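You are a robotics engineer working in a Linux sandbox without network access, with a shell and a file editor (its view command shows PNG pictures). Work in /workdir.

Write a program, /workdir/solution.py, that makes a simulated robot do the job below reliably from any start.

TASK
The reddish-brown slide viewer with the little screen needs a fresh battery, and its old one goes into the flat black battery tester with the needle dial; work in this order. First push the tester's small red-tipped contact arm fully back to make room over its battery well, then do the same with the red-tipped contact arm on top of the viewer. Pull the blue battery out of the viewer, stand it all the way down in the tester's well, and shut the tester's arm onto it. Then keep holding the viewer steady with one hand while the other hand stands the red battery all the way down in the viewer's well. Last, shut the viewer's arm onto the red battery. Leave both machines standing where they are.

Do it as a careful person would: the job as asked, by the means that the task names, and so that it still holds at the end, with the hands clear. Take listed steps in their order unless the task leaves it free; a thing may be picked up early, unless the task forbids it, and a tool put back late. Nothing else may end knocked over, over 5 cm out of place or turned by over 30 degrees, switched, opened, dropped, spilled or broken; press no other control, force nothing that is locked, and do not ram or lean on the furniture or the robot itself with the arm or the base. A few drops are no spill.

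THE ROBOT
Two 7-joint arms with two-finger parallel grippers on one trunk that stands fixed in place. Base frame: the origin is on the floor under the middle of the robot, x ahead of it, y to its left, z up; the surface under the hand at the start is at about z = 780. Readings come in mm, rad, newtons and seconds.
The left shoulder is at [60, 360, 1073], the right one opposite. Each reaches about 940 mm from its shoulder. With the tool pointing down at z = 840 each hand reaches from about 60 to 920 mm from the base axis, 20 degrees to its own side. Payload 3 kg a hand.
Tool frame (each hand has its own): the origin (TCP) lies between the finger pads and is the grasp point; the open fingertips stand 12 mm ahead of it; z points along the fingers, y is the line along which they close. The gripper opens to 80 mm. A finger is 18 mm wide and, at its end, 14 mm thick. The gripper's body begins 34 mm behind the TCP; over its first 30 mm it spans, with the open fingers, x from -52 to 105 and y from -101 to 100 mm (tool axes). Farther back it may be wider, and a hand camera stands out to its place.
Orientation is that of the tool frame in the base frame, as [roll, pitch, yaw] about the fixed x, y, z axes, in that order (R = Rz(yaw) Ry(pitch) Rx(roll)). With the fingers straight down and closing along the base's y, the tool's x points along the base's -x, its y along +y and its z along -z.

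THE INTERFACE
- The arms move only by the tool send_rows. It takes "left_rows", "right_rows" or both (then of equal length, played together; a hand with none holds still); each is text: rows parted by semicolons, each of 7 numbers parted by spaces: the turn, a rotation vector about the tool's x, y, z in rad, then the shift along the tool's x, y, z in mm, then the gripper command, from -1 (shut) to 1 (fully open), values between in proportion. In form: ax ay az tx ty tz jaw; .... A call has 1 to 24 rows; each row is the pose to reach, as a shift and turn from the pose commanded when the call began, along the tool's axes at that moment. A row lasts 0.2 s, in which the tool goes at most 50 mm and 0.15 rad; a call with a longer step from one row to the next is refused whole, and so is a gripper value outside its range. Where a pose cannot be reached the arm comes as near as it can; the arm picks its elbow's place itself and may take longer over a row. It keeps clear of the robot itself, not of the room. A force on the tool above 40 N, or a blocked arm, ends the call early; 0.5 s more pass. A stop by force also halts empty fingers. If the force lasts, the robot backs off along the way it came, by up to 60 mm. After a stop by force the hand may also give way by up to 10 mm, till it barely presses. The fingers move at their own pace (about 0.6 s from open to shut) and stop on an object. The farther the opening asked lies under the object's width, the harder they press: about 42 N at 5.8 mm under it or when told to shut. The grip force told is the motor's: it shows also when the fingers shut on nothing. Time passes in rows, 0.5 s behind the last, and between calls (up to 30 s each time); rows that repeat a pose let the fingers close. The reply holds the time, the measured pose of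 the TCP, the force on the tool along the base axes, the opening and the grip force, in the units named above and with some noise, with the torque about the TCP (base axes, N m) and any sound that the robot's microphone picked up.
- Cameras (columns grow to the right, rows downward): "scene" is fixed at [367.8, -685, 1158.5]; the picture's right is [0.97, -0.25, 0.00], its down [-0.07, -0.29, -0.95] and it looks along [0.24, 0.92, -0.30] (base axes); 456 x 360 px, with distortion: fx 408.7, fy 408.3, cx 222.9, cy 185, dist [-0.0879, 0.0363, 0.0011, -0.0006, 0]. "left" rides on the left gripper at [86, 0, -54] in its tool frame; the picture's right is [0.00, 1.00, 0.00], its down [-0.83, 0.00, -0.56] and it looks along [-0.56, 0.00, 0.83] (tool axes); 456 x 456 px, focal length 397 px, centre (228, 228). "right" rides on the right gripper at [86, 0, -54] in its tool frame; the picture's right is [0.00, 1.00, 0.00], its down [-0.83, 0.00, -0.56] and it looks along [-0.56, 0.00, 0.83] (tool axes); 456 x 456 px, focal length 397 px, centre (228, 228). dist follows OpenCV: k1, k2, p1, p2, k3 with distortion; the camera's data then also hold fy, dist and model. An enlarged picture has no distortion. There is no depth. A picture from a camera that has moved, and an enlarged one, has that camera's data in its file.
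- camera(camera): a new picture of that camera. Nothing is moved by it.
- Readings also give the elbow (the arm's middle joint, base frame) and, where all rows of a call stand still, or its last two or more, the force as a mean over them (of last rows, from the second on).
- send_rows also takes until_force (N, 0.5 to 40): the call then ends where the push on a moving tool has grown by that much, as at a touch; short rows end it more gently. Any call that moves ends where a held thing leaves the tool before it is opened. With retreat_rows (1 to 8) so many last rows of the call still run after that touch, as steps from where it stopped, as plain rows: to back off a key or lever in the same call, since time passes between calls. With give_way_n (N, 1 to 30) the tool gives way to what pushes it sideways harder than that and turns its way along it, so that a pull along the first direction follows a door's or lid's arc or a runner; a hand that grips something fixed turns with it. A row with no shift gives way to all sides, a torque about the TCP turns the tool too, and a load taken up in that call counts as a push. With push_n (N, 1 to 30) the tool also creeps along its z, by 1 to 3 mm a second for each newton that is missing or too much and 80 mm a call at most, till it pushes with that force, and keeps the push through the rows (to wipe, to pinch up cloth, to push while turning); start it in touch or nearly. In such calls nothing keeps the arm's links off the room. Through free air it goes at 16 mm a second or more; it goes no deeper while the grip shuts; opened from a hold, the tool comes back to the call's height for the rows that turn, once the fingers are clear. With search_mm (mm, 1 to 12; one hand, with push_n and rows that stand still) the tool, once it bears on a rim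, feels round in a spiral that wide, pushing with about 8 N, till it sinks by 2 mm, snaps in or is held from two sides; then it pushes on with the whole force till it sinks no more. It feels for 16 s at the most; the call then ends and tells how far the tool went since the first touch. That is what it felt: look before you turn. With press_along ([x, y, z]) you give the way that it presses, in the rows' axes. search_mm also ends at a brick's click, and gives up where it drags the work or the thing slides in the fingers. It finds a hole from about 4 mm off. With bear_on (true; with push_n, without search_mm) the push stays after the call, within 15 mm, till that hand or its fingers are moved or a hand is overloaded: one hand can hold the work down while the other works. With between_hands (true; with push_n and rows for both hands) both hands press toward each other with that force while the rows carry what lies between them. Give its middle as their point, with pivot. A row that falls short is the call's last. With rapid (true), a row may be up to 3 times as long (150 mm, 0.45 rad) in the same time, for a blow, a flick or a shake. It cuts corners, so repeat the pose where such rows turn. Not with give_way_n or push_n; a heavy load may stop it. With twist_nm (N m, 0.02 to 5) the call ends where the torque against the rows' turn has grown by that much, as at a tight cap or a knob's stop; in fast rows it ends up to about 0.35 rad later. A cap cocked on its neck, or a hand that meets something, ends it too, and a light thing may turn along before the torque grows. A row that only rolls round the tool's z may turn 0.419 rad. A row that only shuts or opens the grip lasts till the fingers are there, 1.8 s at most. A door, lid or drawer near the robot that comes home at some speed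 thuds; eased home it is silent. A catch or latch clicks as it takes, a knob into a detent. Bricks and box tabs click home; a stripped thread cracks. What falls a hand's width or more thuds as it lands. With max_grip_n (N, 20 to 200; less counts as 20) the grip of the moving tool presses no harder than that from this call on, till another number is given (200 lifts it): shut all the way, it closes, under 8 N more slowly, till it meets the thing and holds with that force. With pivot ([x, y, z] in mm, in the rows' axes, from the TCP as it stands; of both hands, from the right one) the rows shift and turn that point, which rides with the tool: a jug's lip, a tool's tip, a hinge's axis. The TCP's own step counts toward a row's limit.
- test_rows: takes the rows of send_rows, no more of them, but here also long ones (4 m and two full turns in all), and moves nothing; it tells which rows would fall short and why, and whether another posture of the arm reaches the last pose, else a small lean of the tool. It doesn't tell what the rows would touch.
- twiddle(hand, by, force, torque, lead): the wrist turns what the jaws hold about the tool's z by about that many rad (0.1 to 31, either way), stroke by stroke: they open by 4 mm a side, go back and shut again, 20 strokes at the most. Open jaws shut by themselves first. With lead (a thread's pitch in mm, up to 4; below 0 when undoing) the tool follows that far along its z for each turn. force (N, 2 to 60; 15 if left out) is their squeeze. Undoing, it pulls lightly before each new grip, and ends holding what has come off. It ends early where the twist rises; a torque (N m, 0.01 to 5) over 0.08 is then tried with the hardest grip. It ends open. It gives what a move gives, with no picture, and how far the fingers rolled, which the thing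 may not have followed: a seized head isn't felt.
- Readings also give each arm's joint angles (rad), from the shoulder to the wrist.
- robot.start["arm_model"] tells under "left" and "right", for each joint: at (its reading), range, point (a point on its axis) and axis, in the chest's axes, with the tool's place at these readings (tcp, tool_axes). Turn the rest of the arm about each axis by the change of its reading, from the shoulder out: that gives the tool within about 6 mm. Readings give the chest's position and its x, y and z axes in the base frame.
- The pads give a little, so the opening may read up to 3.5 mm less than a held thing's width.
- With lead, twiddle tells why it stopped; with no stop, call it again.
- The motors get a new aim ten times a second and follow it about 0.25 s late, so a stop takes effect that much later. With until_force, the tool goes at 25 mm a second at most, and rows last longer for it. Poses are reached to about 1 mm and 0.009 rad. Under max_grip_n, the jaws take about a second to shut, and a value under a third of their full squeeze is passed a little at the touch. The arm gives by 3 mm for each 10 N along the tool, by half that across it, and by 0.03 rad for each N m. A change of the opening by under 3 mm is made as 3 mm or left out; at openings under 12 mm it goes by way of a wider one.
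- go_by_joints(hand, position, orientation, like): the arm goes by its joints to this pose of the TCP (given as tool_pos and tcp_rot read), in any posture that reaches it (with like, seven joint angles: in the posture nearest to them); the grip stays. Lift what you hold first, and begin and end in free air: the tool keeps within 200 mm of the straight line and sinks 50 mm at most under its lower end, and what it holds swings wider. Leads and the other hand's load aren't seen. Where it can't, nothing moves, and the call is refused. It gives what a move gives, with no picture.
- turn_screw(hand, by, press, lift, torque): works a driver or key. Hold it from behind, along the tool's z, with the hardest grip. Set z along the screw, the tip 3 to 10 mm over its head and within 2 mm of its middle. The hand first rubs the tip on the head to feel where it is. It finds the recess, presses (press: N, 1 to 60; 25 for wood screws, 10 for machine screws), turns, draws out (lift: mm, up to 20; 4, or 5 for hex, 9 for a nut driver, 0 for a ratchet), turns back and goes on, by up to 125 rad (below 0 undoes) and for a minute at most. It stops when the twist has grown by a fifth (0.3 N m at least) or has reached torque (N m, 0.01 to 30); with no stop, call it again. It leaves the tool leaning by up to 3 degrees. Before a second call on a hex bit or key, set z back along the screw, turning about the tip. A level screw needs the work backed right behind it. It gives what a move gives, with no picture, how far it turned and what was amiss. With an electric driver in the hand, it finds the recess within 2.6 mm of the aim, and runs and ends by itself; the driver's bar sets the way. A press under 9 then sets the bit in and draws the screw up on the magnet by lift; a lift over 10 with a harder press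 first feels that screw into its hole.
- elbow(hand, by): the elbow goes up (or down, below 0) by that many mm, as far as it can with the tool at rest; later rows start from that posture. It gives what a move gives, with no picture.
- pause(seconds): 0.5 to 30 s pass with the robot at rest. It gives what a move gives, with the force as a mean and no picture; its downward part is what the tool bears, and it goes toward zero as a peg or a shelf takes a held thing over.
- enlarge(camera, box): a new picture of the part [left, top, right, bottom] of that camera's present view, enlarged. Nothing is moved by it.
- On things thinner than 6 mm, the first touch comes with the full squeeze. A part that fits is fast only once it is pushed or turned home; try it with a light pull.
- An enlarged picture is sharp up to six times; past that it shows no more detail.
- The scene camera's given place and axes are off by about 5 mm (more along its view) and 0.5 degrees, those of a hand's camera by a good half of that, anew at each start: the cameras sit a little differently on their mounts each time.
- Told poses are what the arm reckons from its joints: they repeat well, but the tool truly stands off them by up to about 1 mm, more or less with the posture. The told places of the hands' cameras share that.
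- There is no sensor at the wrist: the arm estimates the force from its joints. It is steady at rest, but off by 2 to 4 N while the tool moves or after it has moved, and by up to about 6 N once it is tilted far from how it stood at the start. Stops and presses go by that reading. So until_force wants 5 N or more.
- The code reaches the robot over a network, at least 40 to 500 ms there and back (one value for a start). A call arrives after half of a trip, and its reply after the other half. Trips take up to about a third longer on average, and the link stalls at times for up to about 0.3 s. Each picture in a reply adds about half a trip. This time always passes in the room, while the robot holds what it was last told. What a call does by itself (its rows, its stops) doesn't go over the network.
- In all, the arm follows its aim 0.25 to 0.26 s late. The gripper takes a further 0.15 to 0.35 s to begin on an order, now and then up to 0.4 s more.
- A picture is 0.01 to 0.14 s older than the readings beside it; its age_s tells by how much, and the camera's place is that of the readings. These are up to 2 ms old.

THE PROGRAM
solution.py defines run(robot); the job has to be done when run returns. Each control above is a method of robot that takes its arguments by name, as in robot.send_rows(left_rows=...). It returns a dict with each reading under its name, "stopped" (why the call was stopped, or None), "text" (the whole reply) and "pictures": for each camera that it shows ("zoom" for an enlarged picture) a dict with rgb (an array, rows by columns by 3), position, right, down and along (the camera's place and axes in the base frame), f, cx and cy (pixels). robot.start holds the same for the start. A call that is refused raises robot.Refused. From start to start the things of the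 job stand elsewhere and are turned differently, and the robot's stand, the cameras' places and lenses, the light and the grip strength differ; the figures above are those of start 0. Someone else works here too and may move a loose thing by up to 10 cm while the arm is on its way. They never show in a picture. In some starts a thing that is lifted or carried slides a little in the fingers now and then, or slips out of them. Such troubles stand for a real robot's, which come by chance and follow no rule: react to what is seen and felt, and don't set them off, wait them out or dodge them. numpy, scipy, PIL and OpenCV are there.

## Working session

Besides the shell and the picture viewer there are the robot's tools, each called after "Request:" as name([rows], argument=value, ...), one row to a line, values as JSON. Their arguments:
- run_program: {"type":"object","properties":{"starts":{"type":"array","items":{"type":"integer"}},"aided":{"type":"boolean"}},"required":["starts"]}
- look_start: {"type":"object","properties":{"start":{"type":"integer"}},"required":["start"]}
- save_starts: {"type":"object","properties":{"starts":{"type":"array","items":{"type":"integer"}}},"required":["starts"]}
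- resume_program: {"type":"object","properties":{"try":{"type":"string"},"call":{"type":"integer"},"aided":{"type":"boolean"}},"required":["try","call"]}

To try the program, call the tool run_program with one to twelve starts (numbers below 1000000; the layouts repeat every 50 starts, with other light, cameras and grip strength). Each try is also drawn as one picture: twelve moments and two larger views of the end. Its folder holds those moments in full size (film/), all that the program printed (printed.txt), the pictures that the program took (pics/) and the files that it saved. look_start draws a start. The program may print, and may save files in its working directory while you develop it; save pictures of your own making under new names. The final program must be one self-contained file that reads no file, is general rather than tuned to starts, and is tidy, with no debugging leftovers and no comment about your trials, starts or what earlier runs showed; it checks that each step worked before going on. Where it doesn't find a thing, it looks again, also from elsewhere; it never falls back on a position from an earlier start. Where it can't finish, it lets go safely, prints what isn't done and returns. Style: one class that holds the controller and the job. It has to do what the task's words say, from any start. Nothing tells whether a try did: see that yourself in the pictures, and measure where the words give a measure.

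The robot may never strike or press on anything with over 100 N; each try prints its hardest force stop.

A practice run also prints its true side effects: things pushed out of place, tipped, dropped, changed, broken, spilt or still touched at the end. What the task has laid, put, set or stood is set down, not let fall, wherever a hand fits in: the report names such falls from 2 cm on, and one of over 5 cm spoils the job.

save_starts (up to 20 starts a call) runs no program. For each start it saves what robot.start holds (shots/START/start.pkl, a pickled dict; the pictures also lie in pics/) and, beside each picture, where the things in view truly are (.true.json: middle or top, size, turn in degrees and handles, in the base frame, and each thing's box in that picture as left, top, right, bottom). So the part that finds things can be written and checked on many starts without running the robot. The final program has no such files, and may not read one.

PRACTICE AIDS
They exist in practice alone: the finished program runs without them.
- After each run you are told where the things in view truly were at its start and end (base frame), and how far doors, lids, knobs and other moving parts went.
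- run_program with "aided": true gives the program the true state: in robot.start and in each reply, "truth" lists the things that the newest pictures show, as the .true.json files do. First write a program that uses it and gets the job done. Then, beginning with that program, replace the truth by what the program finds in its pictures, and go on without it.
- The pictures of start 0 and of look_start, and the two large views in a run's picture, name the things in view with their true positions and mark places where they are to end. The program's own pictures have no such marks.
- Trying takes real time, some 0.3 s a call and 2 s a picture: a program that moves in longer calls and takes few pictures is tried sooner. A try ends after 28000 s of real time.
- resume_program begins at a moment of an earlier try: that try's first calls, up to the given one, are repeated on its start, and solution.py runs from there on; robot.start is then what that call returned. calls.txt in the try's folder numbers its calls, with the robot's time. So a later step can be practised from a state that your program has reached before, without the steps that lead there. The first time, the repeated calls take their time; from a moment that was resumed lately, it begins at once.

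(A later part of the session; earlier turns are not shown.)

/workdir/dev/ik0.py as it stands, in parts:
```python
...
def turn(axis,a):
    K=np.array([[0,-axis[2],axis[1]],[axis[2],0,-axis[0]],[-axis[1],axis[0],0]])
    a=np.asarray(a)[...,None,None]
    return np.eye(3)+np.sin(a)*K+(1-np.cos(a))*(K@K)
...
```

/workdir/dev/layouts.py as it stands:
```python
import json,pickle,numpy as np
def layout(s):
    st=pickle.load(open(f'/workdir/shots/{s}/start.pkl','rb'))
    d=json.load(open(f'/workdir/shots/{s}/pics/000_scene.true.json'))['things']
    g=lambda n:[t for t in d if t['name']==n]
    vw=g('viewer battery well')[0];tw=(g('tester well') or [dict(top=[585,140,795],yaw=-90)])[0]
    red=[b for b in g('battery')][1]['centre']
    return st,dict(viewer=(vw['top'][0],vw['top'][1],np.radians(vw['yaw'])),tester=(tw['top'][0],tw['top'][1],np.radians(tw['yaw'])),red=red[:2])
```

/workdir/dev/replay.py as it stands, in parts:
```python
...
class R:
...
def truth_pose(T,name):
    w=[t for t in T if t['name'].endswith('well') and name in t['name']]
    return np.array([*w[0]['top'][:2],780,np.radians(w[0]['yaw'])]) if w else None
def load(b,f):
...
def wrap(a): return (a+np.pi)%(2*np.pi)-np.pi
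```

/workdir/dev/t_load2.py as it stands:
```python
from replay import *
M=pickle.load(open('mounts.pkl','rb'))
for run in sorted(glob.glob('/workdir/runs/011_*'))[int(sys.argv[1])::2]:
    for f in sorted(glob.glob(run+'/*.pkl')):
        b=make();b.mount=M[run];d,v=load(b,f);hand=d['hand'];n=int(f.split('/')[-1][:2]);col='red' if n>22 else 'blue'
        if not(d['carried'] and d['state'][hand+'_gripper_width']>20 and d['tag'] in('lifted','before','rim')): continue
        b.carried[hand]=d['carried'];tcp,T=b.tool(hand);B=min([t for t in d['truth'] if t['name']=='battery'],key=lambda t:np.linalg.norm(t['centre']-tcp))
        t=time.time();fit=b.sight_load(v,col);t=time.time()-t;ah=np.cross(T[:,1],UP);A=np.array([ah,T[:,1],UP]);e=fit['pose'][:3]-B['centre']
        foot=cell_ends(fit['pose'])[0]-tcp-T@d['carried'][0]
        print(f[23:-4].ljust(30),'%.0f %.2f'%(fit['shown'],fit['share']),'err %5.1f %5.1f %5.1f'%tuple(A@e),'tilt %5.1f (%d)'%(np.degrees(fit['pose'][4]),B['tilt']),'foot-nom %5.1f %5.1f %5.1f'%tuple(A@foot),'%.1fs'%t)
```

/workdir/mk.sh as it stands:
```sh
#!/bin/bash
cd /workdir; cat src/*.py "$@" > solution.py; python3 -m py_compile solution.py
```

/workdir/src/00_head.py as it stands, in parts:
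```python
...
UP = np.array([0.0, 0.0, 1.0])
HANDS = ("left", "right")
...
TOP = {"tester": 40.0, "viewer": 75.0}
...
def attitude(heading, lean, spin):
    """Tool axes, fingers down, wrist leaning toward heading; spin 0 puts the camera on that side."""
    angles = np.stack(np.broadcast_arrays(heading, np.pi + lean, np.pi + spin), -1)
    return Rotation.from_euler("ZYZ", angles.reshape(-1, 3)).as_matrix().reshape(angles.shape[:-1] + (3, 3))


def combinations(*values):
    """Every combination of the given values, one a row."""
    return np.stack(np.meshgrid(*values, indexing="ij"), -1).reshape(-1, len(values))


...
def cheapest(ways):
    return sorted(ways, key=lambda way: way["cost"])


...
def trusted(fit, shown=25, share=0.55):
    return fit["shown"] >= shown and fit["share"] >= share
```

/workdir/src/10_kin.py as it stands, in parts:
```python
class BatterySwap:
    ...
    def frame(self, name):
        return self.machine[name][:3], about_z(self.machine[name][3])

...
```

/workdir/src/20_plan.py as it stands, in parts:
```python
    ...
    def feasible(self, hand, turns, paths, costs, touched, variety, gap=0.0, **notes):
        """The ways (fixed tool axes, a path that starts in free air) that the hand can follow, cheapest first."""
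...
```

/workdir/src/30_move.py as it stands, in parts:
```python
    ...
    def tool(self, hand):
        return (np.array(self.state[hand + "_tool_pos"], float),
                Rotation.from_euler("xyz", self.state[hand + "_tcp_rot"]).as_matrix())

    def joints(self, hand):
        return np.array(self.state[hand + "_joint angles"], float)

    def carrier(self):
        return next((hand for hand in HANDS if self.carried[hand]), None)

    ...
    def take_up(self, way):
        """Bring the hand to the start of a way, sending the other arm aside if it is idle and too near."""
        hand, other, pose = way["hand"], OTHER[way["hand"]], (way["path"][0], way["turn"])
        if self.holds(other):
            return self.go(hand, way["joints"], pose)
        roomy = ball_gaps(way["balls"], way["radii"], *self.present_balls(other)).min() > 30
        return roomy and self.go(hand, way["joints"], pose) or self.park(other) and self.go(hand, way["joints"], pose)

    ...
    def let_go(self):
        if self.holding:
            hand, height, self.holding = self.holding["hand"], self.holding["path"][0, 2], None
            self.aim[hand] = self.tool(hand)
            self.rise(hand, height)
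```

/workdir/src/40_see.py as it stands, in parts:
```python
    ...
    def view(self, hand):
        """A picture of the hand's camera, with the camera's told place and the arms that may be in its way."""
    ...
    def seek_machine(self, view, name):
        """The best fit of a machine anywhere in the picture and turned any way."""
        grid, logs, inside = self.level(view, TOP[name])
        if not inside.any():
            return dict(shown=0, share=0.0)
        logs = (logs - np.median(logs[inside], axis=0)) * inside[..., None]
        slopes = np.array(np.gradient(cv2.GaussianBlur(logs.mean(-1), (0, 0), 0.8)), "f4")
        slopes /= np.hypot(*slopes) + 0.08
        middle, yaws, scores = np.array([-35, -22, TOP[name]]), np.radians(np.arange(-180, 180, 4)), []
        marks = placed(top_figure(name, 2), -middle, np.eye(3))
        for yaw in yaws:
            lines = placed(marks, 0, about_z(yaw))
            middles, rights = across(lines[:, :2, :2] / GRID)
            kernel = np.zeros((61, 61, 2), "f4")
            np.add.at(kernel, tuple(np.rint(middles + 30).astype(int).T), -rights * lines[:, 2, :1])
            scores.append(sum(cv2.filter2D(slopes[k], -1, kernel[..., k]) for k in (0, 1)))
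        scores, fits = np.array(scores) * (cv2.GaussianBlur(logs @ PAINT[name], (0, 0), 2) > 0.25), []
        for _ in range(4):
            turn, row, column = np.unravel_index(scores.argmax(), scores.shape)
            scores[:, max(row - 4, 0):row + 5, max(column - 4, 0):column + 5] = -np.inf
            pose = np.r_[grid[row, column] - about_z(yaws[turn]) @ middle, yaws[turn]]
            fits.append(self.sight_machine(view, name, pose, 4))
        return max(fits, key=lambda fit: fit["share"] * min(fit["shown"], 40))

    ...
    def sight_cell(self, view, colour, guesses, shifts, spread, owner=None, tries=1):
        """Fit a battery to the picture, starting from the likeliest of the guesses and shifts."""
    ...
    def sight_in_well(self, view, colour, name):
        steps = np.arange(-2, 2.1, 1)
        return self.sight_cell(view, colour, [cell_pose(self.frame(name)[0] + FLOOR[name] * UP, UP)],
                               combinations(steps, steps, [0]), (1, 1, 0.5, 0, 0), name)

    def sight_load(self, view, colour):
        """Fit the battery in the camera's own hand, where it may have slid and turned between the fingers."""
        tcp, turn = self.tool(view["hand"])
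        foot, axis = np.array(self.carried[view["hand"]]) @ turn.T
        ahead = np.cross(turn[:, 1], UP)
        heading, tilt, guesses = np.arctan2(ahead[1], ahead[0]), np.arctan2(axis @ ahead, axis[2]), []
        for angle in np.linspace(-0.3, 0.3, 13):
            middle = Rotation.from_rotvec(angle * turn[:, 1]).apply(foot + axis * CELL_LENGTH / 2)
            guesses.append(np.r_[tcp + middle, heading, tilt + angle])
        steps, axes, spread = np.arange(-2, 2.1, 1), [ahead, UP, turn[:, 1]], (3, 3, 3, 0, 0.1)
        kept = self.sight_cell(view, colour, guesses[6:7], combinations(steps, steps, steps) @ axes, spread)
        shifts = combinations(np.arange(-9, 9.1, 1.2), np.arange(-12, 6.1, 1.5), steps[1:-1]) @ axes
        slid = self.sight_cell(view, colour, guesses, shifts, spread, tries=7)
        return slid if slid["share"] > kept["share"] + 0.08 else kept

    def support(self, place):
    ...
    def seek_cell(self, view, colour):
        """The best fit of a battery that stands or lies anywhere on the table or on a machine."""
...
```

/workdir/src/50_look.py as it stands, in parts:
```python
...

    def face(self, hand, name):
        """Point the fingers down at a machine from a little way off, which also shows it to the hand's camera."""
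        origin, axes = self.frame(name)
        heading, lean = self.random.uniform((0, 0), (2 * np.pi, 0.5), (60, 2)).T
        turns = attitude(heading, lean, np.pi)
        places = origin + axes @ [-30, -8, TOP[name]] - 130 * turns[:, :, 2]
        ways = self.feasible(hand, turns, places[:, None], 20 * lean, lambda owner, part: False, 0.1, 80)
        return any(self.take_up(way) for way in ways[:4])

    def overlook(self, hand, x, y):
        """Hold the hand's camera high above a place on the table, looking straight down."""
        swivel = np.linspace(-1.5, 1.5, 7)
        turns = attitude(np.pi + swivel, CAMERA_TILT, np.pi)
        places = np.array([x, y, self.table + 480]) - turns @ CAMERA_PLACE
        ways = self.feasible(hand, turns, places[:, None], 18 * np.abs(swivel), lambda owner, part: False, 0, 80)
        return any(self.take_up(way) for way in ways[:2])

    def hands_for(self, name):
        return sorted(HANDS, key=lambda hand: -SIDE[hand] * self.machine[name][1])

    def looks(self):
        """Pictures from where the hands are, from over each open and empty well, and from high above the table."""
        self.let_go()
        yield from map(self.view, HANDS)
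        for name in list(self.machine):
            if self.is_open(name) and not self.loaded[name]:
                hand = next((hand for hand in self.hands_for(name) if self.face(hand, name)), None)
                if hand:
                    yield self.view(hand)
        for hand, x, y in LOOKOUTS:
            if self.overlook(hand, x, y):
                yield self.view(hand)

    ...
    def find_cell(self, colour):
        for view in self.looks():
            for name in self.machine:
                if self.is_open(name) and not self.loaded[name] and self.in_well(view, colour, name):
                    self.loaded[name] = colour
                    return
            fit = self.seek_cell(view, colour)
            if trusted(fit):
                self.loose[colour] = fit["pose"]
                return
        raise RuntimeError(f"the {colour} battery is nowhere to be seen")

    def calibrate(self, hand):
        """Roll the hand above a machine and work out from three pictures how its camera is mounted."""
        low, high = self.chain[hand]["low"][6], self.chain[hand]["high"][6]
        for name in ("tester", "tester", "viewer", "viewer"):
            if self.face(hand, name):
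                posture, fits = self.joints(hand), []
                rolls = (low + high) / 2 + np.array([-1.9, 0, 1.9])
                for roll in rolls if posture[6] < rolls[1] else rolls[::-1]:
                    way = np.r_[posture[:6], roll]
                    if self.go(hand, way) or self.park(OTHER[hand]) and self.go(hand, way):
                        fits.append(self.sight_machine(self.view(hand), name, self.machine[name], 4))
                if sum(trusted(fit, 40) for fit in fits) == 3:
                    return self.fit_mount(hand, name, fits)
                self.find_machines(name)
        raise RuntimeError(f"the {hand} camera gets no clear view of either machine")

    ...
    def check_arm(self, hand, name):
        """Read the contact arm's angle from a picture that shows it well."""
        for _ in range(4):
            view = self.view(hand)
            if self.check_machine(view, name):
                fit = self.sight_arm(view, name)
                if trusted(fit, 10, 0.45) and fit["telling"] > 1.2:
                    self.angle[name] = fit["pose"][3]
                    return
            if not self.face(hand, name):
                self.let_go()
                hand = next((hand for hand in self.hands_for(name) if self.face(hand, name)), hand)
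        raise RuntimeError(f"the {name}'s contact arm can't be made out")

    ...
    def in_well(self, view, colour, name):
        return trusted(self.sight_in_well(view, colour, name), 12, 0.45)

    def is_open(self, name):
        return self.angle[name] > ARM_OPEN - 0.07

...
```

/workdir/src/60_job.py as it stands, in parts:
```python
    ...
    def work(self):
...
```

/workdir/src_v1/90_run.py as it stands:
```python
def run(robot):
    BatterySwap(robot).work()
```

```bash
cd /workdir; python3 - <<'E'
p='src/40_see.py';s=open(p).read()
s=s.replace('''        steps, axes, spread = np.arange(-2, 2.1, 1), [ahead, UP, turn[:, 1]], (3, 3, 3, 0, 0.1)
        kept = self.sight_cell(view, colour, guesses[6:7], combinations(steps, steps, steps) @ axes, spread)
''','''        steps, axes = np.arange(-2, 2.1, 1), [ahead, UP, turn[:, 1]]
        kept = self.sight_cell(view, colour, guesses[6:7], combinations(steps, steps, steps) @ axes, (1, 1, 1, 0, 0.001))
''')
s=s.replace('''        slid = self.sight_cell(view, colour, guesses, shifts, spread, tries=7)
        return slid if slid["share"] > kept["share"] + 0.08 else kept
''','''        slid = self.sight_cell(view, colour, guesses, shifts, (3, 3, 3, 0, 0.1), tries=7)
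        return slid if (slid["share"] - kept["share"]) * slid["shown"] > 6 else kept
''')
open(p,'w').write(s)

p='src/50_look.py';s=open(p).read()
old=s[s.index("    def face("):s.index("    def overlook(")]
new='''    def face(self, name, lean, hands=HANDS):
        """Point one of the hands at a machine from a little way off, for its camera to see it. Gives the hand, or None."""
        origin, axes = self.frame(name)
        heading, extra = self.random.uniform((0, -0.4), (2 * np.pi, 0.4), (100, 2)).T
        turns = attitude(heading, lean + extra, 0)
        places = origin + axes @ [-25, -8, TOP[name]] - 130 * turns[:, :, 2]
        ways = [dict(way, cost=way["cost"] + np.abs(way["joints"] - self.joints(hand)).sum()) for hand in hands for way in
                self.feasible(hand, turns, places[:, None], 25 * np.abs(extra), lambda owner, part: False, 0.1, 80)]
        return next((way["hand"] for way in cheapest(ways)[:4] if self.take_up(way)), None)

'''
s=s.replace(old,new)
old=s[s.index("    def hands_for("):s.index("    def looks(")]
s=s.replace(old,'')
s=s.replace('''            if self.is_open(name) and not self.loaded[name]:
                hand = next((hand for hand in self.hands_for(name) if self.face(hand, name)), None)
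                if hand:
                    yield self.view(hand)
''','''            hand = self.is_open(name) and not self.loaded[name] and self.face(name, 0.2)
            if hand:
                yield self.view(hand)
''')
s=s.replace("            if trusted(fit):\n                self.loose","            if trusted(fit, 30, 0.62):\n                self.loose")
s=s.replace("if self.face(hand, name):\n                posture","if self.face(name, 0, [hand]):\n                posture")
s=s.replace('''fit["telling"] > 1.2:''','''fit["telling"] > 2.5:''')
s=s.replace('''            if not self.face(hand, name):
                self.let_go()
                hand = next((hand for hand in self.hands_for(name) if self.face(hand, name)), hand)
''','''            self.let_go()
            hand = self.face(name, 0.5) or hand
''')
s=s.replace("trusted(self.sight_in_well(view, colour, name), 12, 0.45)","trusted(self.sight_in_well(view, colour, name), 12, 0.3)")
open(p,'w').write(s)
open('src/90_run.py','w').write('''

def run(robot):
    BatterySwap(robot).work()
''')
E
./mk.sh; cd dev; export OMP_NUM_THREADS=1; python3 t_load2.py 0 > /tmp/r0 & python3 t_load2.py 1 > /tmp/r1; wait; cat /tmp/r0 /tmp/r1 | awk '{t=$9; if (t<0) t=-t; if (t>1.5 || $3<0.5 || $12>2.6 || $12<-2.6) print}'
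cat > /workdir/dev/aid.py <<'E'


import pickle, time, sys, traceback
T0=time.time();LOG=open('log.txt','w');DEPTH=[0];N=[0];TRUTH=[[]];B_=BatterySwap
def fmt(v):
    if isinstance(v,dict):
        if 'rgb' in v: return '#%d'%v['n']
        if 'share' in v: return 'fit(%.0f %.2f %s%s)'%(v['shown'],v['share'],fmt(v.get('pose',0)),' tell %.1f'%v['telling'] if 'telling' in v else '')
        if 'cost' in v: return 'way(%s c%.0f lean%.2f%s)'%(v['hand'],v['cost'],np.arccos(-v['turn'][2,2]),' g%s'%fmt(v['grip']) if 'grip' in v else '')
        return '{'+', '.join('%s:%s'%(k,fmt(x)) for k,x in v.items())+'}'
    if isinstance(v,np.ndarray): return '['+' '.join(('%.1f' if abs(x)>7 else '%.3f')%x for x in v.ravel()[:9])+']'
    if isinstance(v,(tuple,list)): return '('+', '.join(map(fmt,v[:4]))+')'
    if callable(v): return '_'
    if isinstance(v,(float,np.floating)): return '%.2f'%v
    return str(v)
def log(self,*a): print('%5.0f %4d %3d'%(self.state['time_s'],time.time()-T0,CALLS[0]),' '*DEPTH[0],*a,file=LOG,flush=True)
CALLS=[0]
def wrap_(name,enter=False,extra=None):
    f=getattr(B_,name)
    def g(self,*a,**k):
        if enter: log(self,'>',name,*map(fmt,a))
        DEPTH[0]+=1
        try: r=f(self,*a,**k)
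        finally: DEPTH[0]-=1
        if not enter or r is not None or extra: log(self,'<' if enter else '=',name,*map(fmt,a),'->',fmt(r),extra(self,r,*a) if extra else '')
        return r
    setattr(B_,name,g)
def t_machine(self,r,view,name,*a):
    w=[t for t in view['truth'] if t['name']==name+' well']
    if not w or 'pose' not in r: return ''
    e=r['pose'][:2]-w[0]['top'][:2];return 'ERR %.1f %.1f %.1f yaw %.1f'%(*e,r['pose'][2]-780,(np.degrees(r['pose'][3])-w[0]['yaw']+180)%360-180)
def t_arm(self,r,view,name):
    return ' '.join('deg %.1f TRUE %.1f'%(np.degrees(r['pose'][3]),t['now']) for t in view['truth'] if t['name']==name+' contact arm')
def t_cell(self,r,view,*a):
    B=[t for t in view['truth'] if t['name']=='battery']
    if not B or 'pose' not in r: return ''
    t=min(B,key=lambda t:np.linalg.norm(t['centre']-r['pose'][:3]));return 'ERR %.1f %.1f %.1f tilt %.1f TRUE %d'%(*(r['pose'][:3]-t['centre']),np.degrees(r['pose'][4]),t['tilt'])
for n in 'swing pull pick set_down lower insert find_machines find_cell calibrate hold stand_clear'.split(): wrap_(n,True)
for n in 'pair_up face overlook'.split(): wrap_(n)
wrap_('fit_mount',extra=lambda self,r,hand,name,f:fmt(self.mount[hand])+fmt(self.machine[name]))
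wrap_('grasp',extra=lambda self,r,hand,*a:'w %.1f'%self.state[hand+'_gripper_width'])
wrap_('release',extra=lambda self,r,hand,*a:'')
wrap_('seek_machine',extra=t_machine);wrap_('sight_arm',extra=t_arm)
for n in 'sight_loose sight_load sight_in_well seek_cell'.split(): wrap_(n,extra=t_cell)
_sm=B_.sight_machine
def _sm2(self,view,name,*a):
    r=_sm(self,view,name,*a)
    if sys._getframe(1).f_code.co_name!='seek_machine': log(self,'= sight_machine',fmt(view),name,fmt(r),t_machine(self,r,view,name))
    return r
B_.sight_machine=_sm2
_settle=B_.settle_aim
def _s2(self,hand,reply,place,turn):
    had=self.carrier();ok=_settle(self,hand,reply,place,turn);CALLS[0]+=1
    if reply['stopped']: log(self,'STOP',sys._getframe(2).f_code.co_name,reply['stopped'][:110],'short',fmt(place-self.tool(hand)[0]),'F',reply[hand+'_wrist_force'])
    elif not ok: log(self,'SHORT',sys._getframe(2).f_code.co_name,fmt(place-self.tool(hand)[0]),'F',reply[hand+'_wrist_force'])
    if had and not self.carrier(): log(self,'LOST',had)
    return ok
B_.settle_aim=_s2
_view=B_.view
def _v2(self,hand):
    cam=self.robot.camera;got=[]
    class P:
        def camera(s,**k): got.append(cam(**k));return got[0]
    real,self.robot=self.robot,P()
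    try: v=_view(self,hand)
    finally: self.robot=real
    T=got[0].get('truth') or [];T=T['things'] if isinstance(T,dict) else T
    N[0]+=1;CALLS[0]+=1;tag=sys._getframe(1).f_code.co_name;v.update(n=N[0],truth=T)
    pickle.dump(dict(pic=got[0]['pictures'][hand],truth=T,state={k:x for k,x in self.state.items() if k not in('pictures','truth','text')},hand=hand,tag=tag,
        me={k:getattr(self,k) for k in 'mount machine angle loaded loose carried'.split()}),open('%02d_%s_%s.pkl'%(N[0],hand,tag),'wb'))
    return v
B_.view=_v2
E
cd /workdir; cp -r src src_v2; ./mk.sh dev/aid.py
```

```text
62/20_right_tester_rim         47 0.68 err  -0.3  -1.0   0.3 tilt  -2.3 (0) foot-nom   0.4  -0.9  -0.8 0.3s
8/29_right_viewer_before       58 0.62 err  -0.9  -1.6   0.1 tilt   5.9 (6) foot-nom  -4.8  -0.7   1.9 0.4s
8/30_right_viewer_rim          37 0.78 err  -1.3  -1.8   0.3 tilt   6.2 (6) foot-nom  -5.1  -1.4   1.2 0.4s
22/20_right_tester_rim         49 0.49 err  -0.4  -1.1  -0.1 tilt   0.2 (0) foot-nom  -0.3  -0.8  -0.7 0.6s
22/29_right_viewer_before      60 0.48 err   0.0  -0.7   0.1 tilt  -0.1 (1) foot-nom  -1.1  -0.9  -1.5 0.5s
22/30_right_viewer_rim         44 0.61 err  -1.8  -0.4   0.0 tilt   5.5 (0) foot-nom  -5.0  -0.8  -0.4 0.5s
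5/19_left_tester_before        63 0.72 err  -0.5   0.5  -0.2 tilt  -7.2 (6) foot-nom   6.5   1.1  -6.9 0.4s
5/20_left_tester_rim           58 0.55 err  -0.6   0.4  -0.2 tilt -25.9 (25) foot-nom  20.5   0.4  -2.2 0.4s
```

Request:
run_program(starts=[0,1,2,10], aided=true)

```text
start 0: the program crashed; ended at 1 s after 1 calls; force stops 0; side effects: none; picture: runs/012_start0/film.png
truly, at the start (base frame, mm): tester contact arm middle [627.0, 90.0, 846.0], turned to -0.0 degrees (shut 0.0, open 100.0); viewer contact arm middle [630.0, -75.0, 877.0], turned to 1.8 degrees (shut 0.0, open 100.0); battery middle [637.0, -78.0, 850.0], turned 69.0 degrees; tester well top [635.0, 90.0, 795.0], turned -90.0 degrees; slide viewer middle [636.0, -33.0, 827.0], turned -111.0 degrees; battery middle [545.0, -213.0, 805.0], turned -114.0 degrees; viewer battery well top [637.0, -78.0, 825.0], turned -111.0 degrees; test key middle [610.0, 152.0, 824.0], slid to -0.0 (shut 0.0, open 4.0); battery tester middle [630.0, 130.0, 812.0], turned -90.0 degrees; viewer switch middle [574.0, -51.0, 816.0], turned to 0.0 degrees (shut 0.0, open 60.0); old statement middle [772.0, 110.0, 780.0], turned -92.0 degrees; book plate middle [772.0, 285.0, 780.0], turned -88.0 degrees; stamp pad middle [600.0, 500.0, 787.0], turned 90.0 degrees; tare key middle [752.0, 436.0, 805.0], slid to -0.0 (shut 0.0, open 4.0)
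truly, at the end (base frame, mm): tester contact arm middle [627.0, 90.0, 846.0], turned to -0.0 degrees (shut 0.0, open 100.0); viewer contact arm middle [630.0, -75.0, 877.0], turned to 1.8 degrees (shut 0.0, open 100.0); battery middle [637.0, -78.0, 850.0], turned 69.0 degrees; tester well top [635.0, 90.0, 795.0], turned -90.0 degrees; slide viewer middle [636.0, -33.0, 827.0], turned -111.0 degrees; battery middle [545.0, -213.0, 805.0], turned -114.0 degrees; viewer battery well top [637.0, -78.0, 825.0], turned -111.0 degrees; test key middle [610.0, 152.0, 824.0], slid to -0.0 (shut 0.0, open 4.0); battery tester middle [630.0, 130.0, 812.0], turned -90.0 degrees; viewer switch middle [574.0, -51.0, 816.0], turned to 0.0 degrees (shut 0.0, open 60.0); old statement middle [772.0, 110.0, 780.0], turned -92.0 degrees; book plate middle [772.0, 285.0, 780.0], turned -88.0 degrees; stamp pad middle [600.0, 500.0, 787.0], turned 90.0 degrees; tare key middle [752.0, 436.0, 805.0], slid to -0.0 (shut 0.0, open 4.0)
truly, parts that move: tester contact arm turns from 0 (shut) to 100 (open) degrees: -0 at the start, -0 to -0 on the way, -0 at the end; viewer contact arm turns from 0 (shut) to 100 (open) degrees: 1.8 at the start, 1.8 to 1.8 on the way, 1.8 at the end; test key slides from 0 (shut) to 4 (open) mm: -0 at the start, -0 to -0 on the way, -0 at the end; viewer switch turns from 0 (shut) to 60 (open) degrees: 0 at the start, 0 to 0 on the way, 0 at the end; tare key slides from 0 (shut) to 4 (open) mm: -0 at the start, -0 to -0 on the way, -0 at the end
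Traceback (most recent call last):
  File "solution.py", line 1202, in run
    BatterySwap(robot).work()
    ~~~~~~~~~~~~~~~~~~~~~~~^^
  File "solution.py", line 1194, in work
    steps[0][1]()
    ~~~~~~~~~~~^^
  File "solution.py", line 1171, in survey
    self.find_machines("viewer", "tester")
    ~~~~~~~~~~~~~~~~~~^^^^^^^^^^^^^^^^^^^^
  File "solution.py", line 1225, in g
    try: r=f(self,*a,**k)
           ~^^^^^^^^^^^^^
  File "solution.py", line 907, in find_machines
    fit = self.seek_machine(view, name)
  File "solution.py", line 1225, in g
    try: r=f(self,*a,**k)
           ~^^^^^^^^^^^^^
  File "solution.py", line 757, in seek_machine
    np.add.at(kernel, tuple(np.rint(middles + 30).astype(int).T), -rights * lines[:, 2, :1])
    ~~~~~~~~~^^^^^^^^^^^^^^^^^^^^^^^^^^^^^^^^^^^^^^^^^^^^^^^^^^^^^^^^^^^^^^^^^^^^^^^^^^^^^^^
IndexError: index 61 is out of bounds for axis 0 with size 61

start 1: the program crashed; ended at 0 s after 1 calls; force stops 0; side effects: none; picture: runs/012_start1/film.png
truly, at the start (base frame, mm): tester contact arm middle [577.0, 140.0, 846.0], turned to -0.0 degrees (shut 0.0, open 100.0); viewer contact arm middle [437.0, -305.0, 877.0], turned to 1.8 degrees (shut 0.0, open 100.0); battery middle [440.0, -312.0, 850.0], turned 25.0 degrees; tester well top [585.0, 140.0, 795.0], turned -90.0 degrees; slide viewer middle [470.0, -279.0, 827.0], turned -155.0 degrees; battery middle [530.0, -10.0, 805.0], turned 102.0 degrees; viewer battery well top [440.0, -312.0, 825.0], turned -155.0 degrees; test key middle [560.0, 202.0, 824.0], slid to -0.0 (shut 0.0, open 4.0); battery tester middle [580.0, 180.0, 812.0], turned -90.0 degrees; old statement middle [722.0, 160.0, 780.0], turned -92.0 degrees; viewer switch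 middle [412.0, -249.0, 816.0], turned to 0.0 degrees (shut 0.0, open 60.0); book plate middle [722.0, 335.0, 780.0], turned -88.0 degrees; seed envelope middle [850.0, 160.0, 780.0], turned -89.0 degrees; sorting table left drawer middle [611.0, 307.0, 683.0], slid to 0.0 (shut 0.0, open 288.0); record card middle [850.0, 335.0, 780.0], turned -90.0 degrees
truly, at the end (base frame, mm): tester contact arm middle [577.0, 140.0, 846.0], turned to -0.0 degrees (shut 0.0, open 100.0); viewer contact arm middle [437.0, -305.0, 877.0], turned to 1.8 degrees (shut 0.0, open 100.0); battery middle [440.0, -312.0, 850.0], turned 25.0 degrees; tester well top [585.0, 140.0, 795.0], turned -90.0 degrees; slide viewer middle [470.0, -279.0, 827.0], turned -155.0 degrees; battery middle [530.0, -10.0, 805.0], turned 102.0 degrees; viewer battery well top [440.0, -312.0, 825.0], turned -155.0 degrees; test key middle [560.0, 202.0, 824.0], slid to -0.0 (shut 0.0, open 4.0); battery tester middle [580.0, 180.0, 812.0], turned -90.0 degrees; old statement middle [722.0, 160.0, 780.0], turned -92.0 degrees; viewer switch middle [412.0, -249.0, 816.0], turned to 0.0 degrees (shut 0.0, open 60.0); book plate middle [722.0, 335.0, 780.0], turned -88.0 degrees; seed envelope middle [850.0, 160.0, 780.0], turned -89.0 degrees; sorting table left drawer middle [611.0, 307.0, 683.0], slid to 0.0 (shut 0.0, open 288.0); record card middle [850.0, 335.0, 780.0], turned -90.0 degrees
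truly, parts that move: tester contact arm turns from 0 (shut) to 100 (open) degrees: -0 at the start, -0 to -0 on the way, -0 at the end; viewer contact arm turns from 0 (shut) to 100 (open) degrees: 1.8 at the start, 1.8 to 1.8 on the way, 1.8 at the end; test key slides from 0 (shut) to 4 (open) mm: -0 at the start, -0 to -0 on the way, -0 at the end; viewer switch turns from 0 (shut) to 60 (open) degrees: 0 at the start, 0 to 0 on the way, 0 at the end; sorting table left drawer slides from 0 (shut) to 288 (open) mm: 0 at the start, 0 to 0 on the way, 0 at the end
Traceback (most recent call last):
  File "solution.py", line 1202, in run
    BatterySwap(robot).work()
    ~~~~~~~~~~~~~~~~~~~~~~~^^
  File "solution.py", line 1194, in work
    steps[0][1]()
    ~~~~~~~~~~~^^
  File "solution.py", line 1171, in survey
    self.find_machines("viewer", "tester")
    ~~~~~~~~~~~~~~~~~~^^^^^^^^^^^^^^^^^^^^
  File "solution.py", line 1225, in g
    try: r=f(self,*a,**k)
           ~^^^^^^^^^^^^^
  File "solution.py", line 907, in find_machines
    fit = self.seek_machine(view, name)
  File "solution.py", line 1225, in g
    try: r=f(self,*a,**k)
           ~^^^^^^^^^^^^^
  File "solution.py", line 757, in seek_machine
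    np.add.at(kernel, tuple(np.rint(middles + 30).astype(int).T), -rights * lines[:, 2, :1])
    ~~~~~~~~~^^^^^^^^^^^^^^^^^^^^^^^^^^^^^^^^^^^^^^^^^^^^^^^^^^^^^^^^^^^^^^^^^^^^^^^^^^^^^^^
IndexError: index 61 is out of bounds for axis 0 with size 61

start 2: the program crashed; ended at 1 s after 1 calls; force stops 0; side effects: none; picture: runs/012_start2/film.png
truly, at the start (base frame, mm): tester contact arm middle [577.0, 90.0, 846.0], turned to -0.0 degrees (shut 0.0, open 100.0); viewer contact arm middle [647.0, -357.0, 877.0], turned to 1.8 degrees (shut 0.0, open 100.0); battery middle [654.0, -360.0, 850.0], turned 64.0 degrees; tester well top [585.0, 90.0, 795.0], turned -90.0 degrees; slide viewer middle [656.0, -316.0, 827.0], turned -116.0 degrees; battery middle [682.0, -108.0, 805.0], turned 170.0 degrees; viewer battery well top [654.0, -360.0, 825.0], turned -116.0 degrees; test key middle [560.0, 152.0, 824.0], slid to -0.0 (shut 0.0, open 4.0); viewer switch middle [592.0, -329.0, 816.0], turned to 0.0 degrees (shut 0.0, open 60.0); battery tester middle [580.0, 130.0, 812.0], turned -90.0 degrees; rechargeable battery middle [800.0, -435.0, 805.0], turned -180.0 degrees; battery middle [800.0, -480.0, 805.0], turned -157.0 degrees; rechargeable battery middle [800.0, -390.0, 805.0], turned -71.0 degrees; old statement middle [722.0, 110.0, 780.0], turned -92.0 degrees; coin saucer middle [770.0, -610.0, 789.0], turned 90.0 degrees
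truly, at the end (base frame, mm): tester contact arm middle [577.0, 90.0, 846.0], turned to -0.0 degrees (shut 0.0, open 100.0); viewer contact arm middle [647.0, -357.0, 877.0], turned to 1.8 degrees (shut 0.0, open 100.0); battery middle [654.0, -360.0, 850.0], turned 64.0 degrees; tester well top [585.0, 90.0, 795.0], turned -90.0 degrees; slide viewer middle [656.0, -316.0, 827.0], turned -116.0 degrees; battery middle [682.0, -108.0, 805.0], turned 170.0 degrees; viewer battery well top [654.0, -360.0, 825.0], turned -116.0 degrees; test key middle [560.0, 152.0, 824.0], slid to -0.0 (shut 0.0, open 4.0); viewer switch middle [592.0, -329.0, 816.0], turned to 0.0 degrees (shut 0.0, open 60.0); battery tester middle [580.0, 130.0, 812.0], turned -90.0 degrees; rechargeable battery middle [800.0, -435.0, 805.0], turned -180.0 degrees; rechargeable battery middle [800.0, -390.0, 805.0], turned -71.0 degrees; battery middle [800.0, -480.0, 805.0], turned -157.0 degrees; old statement middle [722.0, 110.0, 780.0], turned -92.0 degrees; coin saucer middle [770.0, -610.0, 789.0], turned 90.0 degrees
truly, parts that move: tester contact arm turns from 0 (shut) to 100 (open) degrees: -0 at the start, -0 to -0 on the way, -0 at the end; viewer contact arm turns from 0 (shut) to 100 (open) degrees: 1.8 at the start, 1.8 to 1.8 on the way, 1.8 at the end; test key slides from 0 (shut) to 4 (open) mm: -0 at the start, -0 to -0 on the way, -0 at the end; viewer switch turns from 0 (shut) to 60 (open) degrees: 0 at the start, 0 to 0 on the way, 0 at the end
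Traceback (most recent call last):
  File "solution.py", line 1202, in run
    BatterySwap(robot).work()
    ~~~~~~~~~~~~~~~~~~~~~~~^^
  File "solution.py", line 1194, in work
    steps[0][1]()
    ~~~~~~~~~~~^^
  File "solution.py", line 1171, in survey
    self.find_machines("viewer", "tester")
    ~~~~~~~~~~~~~~~~~~^^^^^^^^^^^^^^^^^^^^
  File "solution.py", line 1225, in g
    try: r=f(self,*a,**k)
           ~^^^^^^^^^^^^^
  File "solution.py", line 907, in find_machines
    fit = self.seek_machine(view, name)
  File "solution.py", line 1225, in g
    try: r=f(self,*a,**k)
           ~^^^^^^^^^^^^^
  File "solution.py", line 757, in seek_machine
    np.add.at(kernel, tuple(np.rint(middles + 30).astype(int).T), -rights * lines[:, 2, :1])
    ~~~~~~~~~^^^^^^^^^^^^^^^^^^^^^^^^^^^^^^^^^^^^^^^^^^^^^^^^^^^^^^^^^^^^^^^^^^^^^^^^^^^^^^^
IndexError: index 61 is out of bounds for axis 0 with size 61

start 10: the program crashed; ended at 0 s after 1 calls; force stops 0; side effects: none; picture: runs/012_start10/film.png
truly, at the start (base frame, mm): tester contact arm middle [577.0, 140.0, 846.0], turned to -0.0 degrees (shut 0.0, open 100.0); viewer contact arm middle [424.0, -199.0, 877.0], turned to 1.8 degrees (shut 0.0, open 100.0); battery middle [417.0, -203.0, 850.0], turned -58.0 degrees; tester well top [585.0, 140.0, 795.0], turned -90.0 degrees; slide viewer middle [454.0, -229.0, 827.0], turned 122.0 degrees; battery middle [462.0, 255.0, 805.0], turned 9.0 degrees; viewer battery well top [417.0, -203.0, 825.0], turned 122.0 degrees; test key middle [560.0, 202.0, 824.0], slid to -0.0 (shut 0.0, open 4.0); viewer switch middle [477.0, -168.0, 816.0], turned to 0.0 degrees (shut 0.0, open 60.0); battery tester middle [580.0, 180.0, 812.0], turned -90.0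 degrees; old statement middle [722.0, 160.0, 780.0], turned -92.0 degrees; book plate middle [722.0, 335.0, 780.0], turned -88.0 degrees; sorting table middle drawer middle [611.0, -200.0, 683.0], slid to 0.0 (shut 0.0, open 288.0); sorting table left drawer middle [611.0, 307.0, 683.0], slid to 0.0 (shut 0.0, open 288.0); rechargeable battery middle [800.0, -340.0, 805.0], turned -71.0 degrees; seed envelope middle [850.0, 160.0, 780.0], turned -89.0 degrees
truly, at the end (base frame, mm): tester contact arm middle [577.0, 140.0, 846.0], turned to -0.0 degrees (shut 0.0, open 100.0); viewer contact arm middle [424.0, -199.0, 877.0], turned to 1.8 degrees (shut 0.0, open 100.0); battery middle [417.0, -203.0, 850.0], turned -58.0 degrees; tester well top [585.0, 140.0, 795.0], turned -90.0 degrees; slide viewer middle [454.0, -229.0, 827.0], turned 122.0 degrees; battery middle [462.0, 255.0, 805.0], turned 9.0 degrees; viewer battery well top [417.0, -203.0, 825.0], turned 122.0 degrees; test key middle [560.0, 202.0, 824.0], slid to -0.0 (shut 0.0, open 4.0); viewer switch middle [477.0, -168.0, 816.0], turned to 0.0 degrees (shut 0.0, open 60.0); battery tester middle [580.0, 180.0, 812.0], turned -90.0 degrees; old statement middle [722.0, 160.0, 780.0], turned -92.0 degrees; book plate middle [722.0, 335.0, 780.0], turned -88.0 degrees; sorting table middle drawer middle [611.0, -200.0, 683.0], slid to 0.0 (shut 0.0, open 288.0); sorting table left drawer middle [611.0, 307.0, 683.0], slid to 0.0 (shut 0.0, open 288.0); rechargeable battery middle [800.0, -340.0, 805.0], turned -71.0 degrees; seed envelope middle [850.0, 160.0, 780.0], turned -89.0 degrees
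truly, parts that move: tester contact arm turns from 0 (shut) to 100 (open) degrees: -0 at the start, -0 to -0 on the way, -0 at the end; viewer contact arm turns from 0 (shut) to 100 (open) degrees: 1.8 at the start, 1.8 to 1.8 on the way, 1.8 at the end; test key slides from 0 (shut) to 4 (open) mm: -0 at the start, -0 to -0 on the way, -0 at the end; viewer switch turns from 0 (shut) to 60 (open) degrees: 0 at the start, 0 to 0 on the way, 0 at the end; sorting table middle drawer slides from 0 (shut) to 288 (open) mm: 0 at the start, 0 to 0 on the way, 0 at the end; sorting table left drawer slides from 0 (shut) to 288 (open) mm: 0 at the start, 0 to 0 on the way, 0 at the end
Traceback (most recent call last):
  File "solution.py", line 1202, in run
    BatterySwap(robot).work()
    ~~~~~~~~~~~~~~~~~~~~~~~^^
  File "solution.py", line 1194, in work
    steps[0][1]()
    ~~~~~~~~~~~^^
  File "solution.py", line 1171, in survey
    self.find_machines("viewer", "tester")
    ~~~~~~~~~~~~~~~~~~^^^^^^^^^^^^^^^^^^^^
  File "solution.py", line 1225, in g
    try: r=f(self,*a,**k)
           ~^^^^^^^^^^^^^
  File "solution.py", line 907, in find_machines
    fit = self.seek_machine(view, name)
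  File "solution.py", line 1225, in g
    try: r=f(self,*a,**k)
           ~^^^^^^^^^^^^^
  File "solution.py", line 757, in seek_machine
    np.add.at(kernel, tuple(np.rint(middles + 30).astype(int).T), -rights * lines[:, 2, :1])
    ~~~~~~~~~^^^^^^^^^^^^^^^^^^^^^^^^^^^^^^^^^^^^^^^^^^^^^^^^^^^^^^^^^^^^^^^^^^^^^^^^^^^^^^^
IndexError: index 61 is out of bounds for axis 0 with size 61
```

```bash
cd /workdir; sed -i 's/kernel = np.zeros((61, 61, 2), "f4")/kernel = np.zeros((71, 71, 2), "f4")/; s/np.rint(middles + 30)/np.rint(middles + 35)/' src/40_see.py; ./mk.sh; cd dev; cat fake.py | head -50; ls ../shots/0 ../shots/0/pics; cat > t_start.py <<'E'
from replay import *
import json
for s in range(int(sys.argv[1]),40,2):
    st=pickle.load(open(f'/workdir/shots/{s}/start.pkl','rb'));r=R();r.start=st;b=BatterySwap(r)
    r.camera=lambda camera:dict(pictures={camera:st['pictures'][camera]})
    T=[t for f in glob.glob(f'/workdir/shots/{s}/pics/*.true.json') for t in (lambda j:j['things'] if isinstance(j,dict) else j)(json.load(open(f)))]
    out=[];V=[b.view(h) for h in HANDS]
    for name in('viewer','tester'):
        p=truth_pose(T,name)
        for v in V:
            fit=b.seek_machine(v,name);ok='pose' in fit and p is not None and np.hypot(*(fit['pose']-p)[:2])<10 and abs(wrap(fit['pose'][3]-p[3]))<.1
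            out.append('%s%s %3.0f %.2f'%(name[0],'+' if ok else '-',fit['shown'],fit['share']))
        if p is not None: b.machine[name]=p
    B=[t for t in T if t['name']=='battery' and t['centre'][0]<740 and t['centre'][2]<810]
    for v in V:
        fit=b.seek_cell(v,'red');ok=B and 'pose' in fit and np.linalg.norm(fit['pose'][:3]-B[0]['centre'])<10
        out.append('r%s %3.0f %.2f'%('+' if ok else '-',fit['shown'],fit['share']))
    print('%2d'%s,' | '.join(out),flush=True)
E
export OMP_NUM_THREADS=1; time (python3 t_start.py 0 > /tmp/r0 & python3 t_start.py 1 > /tmp/r1; wait); cat /tmp/r0 /tmp/r1 | sort -n
```

```text
"""kinematic stand-in for planning tests"""
import sys,time,glob,os,pickle;sys.path.insert(0,'dev')
os.environ['OMP_NUM_THREADS']='1';os.environ['OPENBLAS_NUM_THREADS']='1'
from layouts import layout
exec(''.join(open(f).read() for f in sorted(glob.glob('src/[0-3]*.py'))))
for s,f in((22,'18_right_None_lifted'),(39,'18_right_None_lifted')):
    st,lay=layout(s);r=type('R',(),{})();r.start=st;b=BatterySwap(r)
    b.machine={k:lay[k] for k in('tester','viewer')};b.loose={'red':(np.array([*lay['red'],780.]),UP)};b.angle={k:ARM_OPEN for k in b.angle};b.loaded['viewer']=False
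    d=pickle.load(open(f'runs/010_start{s}/{f}.pkl','rb'));b.state=dict(d['state']);b.carried['right']=d['carried']
    q,ok=b.reach('left',b.tool('left')[0][None]+50*UP,b.tool('left')[1][None],b.joints('left')[None]);b.state['left_joint angles']=q[0]
    for h in HANDS:
        for k in range(3):
            t=time.time();R=b.route(h,b.rest[h]);print(s,h,b.gaps(h,b.joints(h)[None]).round(),None if R is None else len(R),round(time.time()-t,2))
../shots/0:
pics
start.pkl

../shots/0/pics:
000_left.json
000_left.png
000_left.true.json
000_right.json
000_right.png
000_right.true.json
000_scene.json
000_scene.png
000_scene.true.json
 0 v-  64 0.35 | v-  55 0.42 | t+ 144 0.99 | t-  72 0.23 | r-  48 0.50 | r+  58 0.79
 1 v-  65 0.40 | v+  74 0.92 | t+ 168 0.96 | t-  42 0.22 | r+  45 0.89 | r-  46 0.34
 2 v-  85 0.33 | v+  84 0.93 | t+ 142 0.95 | t- 122 0.15 | r+  58 0.87 | r-  53 0.36
 3 v-  80 0.28 | v+  67 0.95 | t- 108 0.23 | t-  34 0.35 | r+  26 0.88 | r+  60 0.81
 4 v-  55 0.20 | v-  42 0.59 | t+ 141 0.96 | t- 129 0.18 | r-  54 0.27 | r-  64 0.44
 5 v-  63 0.49 | v+  59 0.92 | t+ 162 0.99 | t-  38 0.43 | r-  45 0.39 | r+  60 0.80
 6 v-  39 0.27 | v+  80 0.94 | t+ 155 0.97 | t- 116 0.24 | r-  26 0.57 | r-  49 0.45
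 7 v-  58 0.35 | v+  76 0.95 | t+ 146 1.00 | t- 125 0.14 | r+  58 0.85 | r-  56 0.56
 8 v-  48 0.37 | v+  67 0.95 | t+ 144 0.99 | t- 147 0.16 | r+  49 0.67 | r-  21 0.43
 9 v-  58 0.49 | v+  64 0.94 | t+ 151 0.97 | t-  26 0.92 | r-  58 0.43 | r-  41 0.47
10 v-  61 0.61 | v+  58 0.93 | t+ 159 0.95 | t- 121 0.30 | r-  55 0.39 | r-  47 0.29
11 v-  61 0.32 | v-  48 0.08 | t+ 158 0.97 | t- 125 0.22 | r+  52 0.82 | r-  55 0.42
12 v-  57 0.27 | v+  61 0.94 | t+ 150 0.97 | t-  29 0.29 | r+  55 0.83 | r-  33 0.53
13 v-  60 0.25 | v-  52 0.47 | t+ 160 0.96 | t- 144 0.20 | r-  57 0.37 | r-  57 0.53
14 v-  72 0.34 | v+  57 0.95 | t+ 159 0.93 | t- 128 0.21 | r-  59 0.44 | r-  54 0.63
15 v-   0 0.00 | v+  72 0.91 | t- 108 0.18 | t-  25 0.33 | r-  36 0.22 | r+  36 0.87
16 v-  59 0.42 | v+  63 0.95 | t+ 167 0.90 | t-  49 0.49 | r+  33 0.90 | r+  60 0.83
17 v-  67 0.45 | v+  62 0.96 | t+ 143 1.00 | t-  59 0.31 | r-  46 0.55 | r+  61 0.78
18 v-   0 0.00 | v+  85 0.95 | t- 103 0.23 | t-  55 0.21 | r-  46 0.26 | r-  51 0.53
19 v-  58 0.40 | v+  68 0.98 | t+ 146 0.93 | t-  55 0.44 | r+  53 0.66 | r-  48 0.49
20 v-  63 0.47 | v+  56 0.95 | t+ 161 0.96 | t-  32 0.48 | r-  61 0.34 | r-  53 0.36
21 v-  61 0.38 | v+  57 1.00 | t+ 160 0.93 | t-  87 0.30 | r+  37 0.80 | r-  39 0.37
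22 v-  58 0.42 | v+  59 0.90 | t+ 145 0.99 | t- 147 0.15 | r+  65 0.87 | r-  65 0.34
23 v-  62 0.46 | v+  79 0.90 | t+ 159 0.97 | t-  69 0.29 | r+  59 0.86 | r-  56 0.43
24 v-  60 0.23 | v+  56 0.94 | t+ 168 0.98 | t- 136 0.21 | r-  49 0.44 | r-  60 0.60
25 v-  45 0.58 | v+  77 0.95 | t+ 158 0.94 | t- 114 0.22 | r-  57 0.43 | r-  50 0.44
26 v-  62 0.25 | v+  88 0.97 | t+ 144 0.94 | t- 130 0.21 | r-  64 0.24 | r-  55 0.61
27 v-  82 0.28 | v+  77 0.96 | t-  61 0.59 | t-  26 0.57 | r-  32 0.38 | r-  50 0.47
28 v-  32 0.35 | v+  62 0.92 | t+ 155 0.98 | t-  67 0.19 | r-  17 0.72 | r-  40 0.35
29 v-  31 0.70 | v+  69 0.94 | t+ 154 0.99 | t-  23 0.59 | r+  61 0.81 | r-  55 0.36
30 v-  69 0.50 | v+  44 1.00 | t+ 159 0.92 | t- 119 0.15 | r+  62 0.82 | r-  57 0.41
31 v-  40 0.36 | v+  84 0.97 | t+ 156 0.98 | t-  65 0.29 | r+  57 0.86 | r-  57 0.55
32 v-  59 0.44 | v+  58 0.93 | t+ 146 0.97 | t-  79 0.29 | r+  25 0.80 | r-  53 0.53
33 v-  62 0.35 | v+  80 0.94 | t+ 159 0.96 | t-  59 0.40 | r-  48 0.37 | r-  55 0.41
34 v-  60 0.47 | v+  61 0.95 | t+ 139 1.00 | t-  92 0.23 | r+  59 0.86 | r-  51 0.69
35 v-  34 0.32 | v+  81 0.94 | t+ 168 0.96 | t-  63 0.35 | r-  60 0.34 | r-  55 0.38
36 v-  59 0.52 | v-  72 0.21 | t+ 161 0.93 | t- 126 0.26 | r-  58 0.30 | r-  47 0.44
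37 v-  63 0.38 | v+  69 0.96 | t+ 167 0.92 | t-  98 0.34 | r+  60 0.84 | r+  63 0.86
38 v-  81 0.28 | v+  58 0.93 | t-  74 0.57 | t-  72 0.18 | r-  39 0.28 | r+  66 0.80
39 v-  57 0.48 | v+  57 0.96 | t+ 150 0.97 | t- 129 0.22 | r-  58 0.43 | r+  57 0.80
real	2m57.988s
user	5m45.070s
sys	0m4.810s
```

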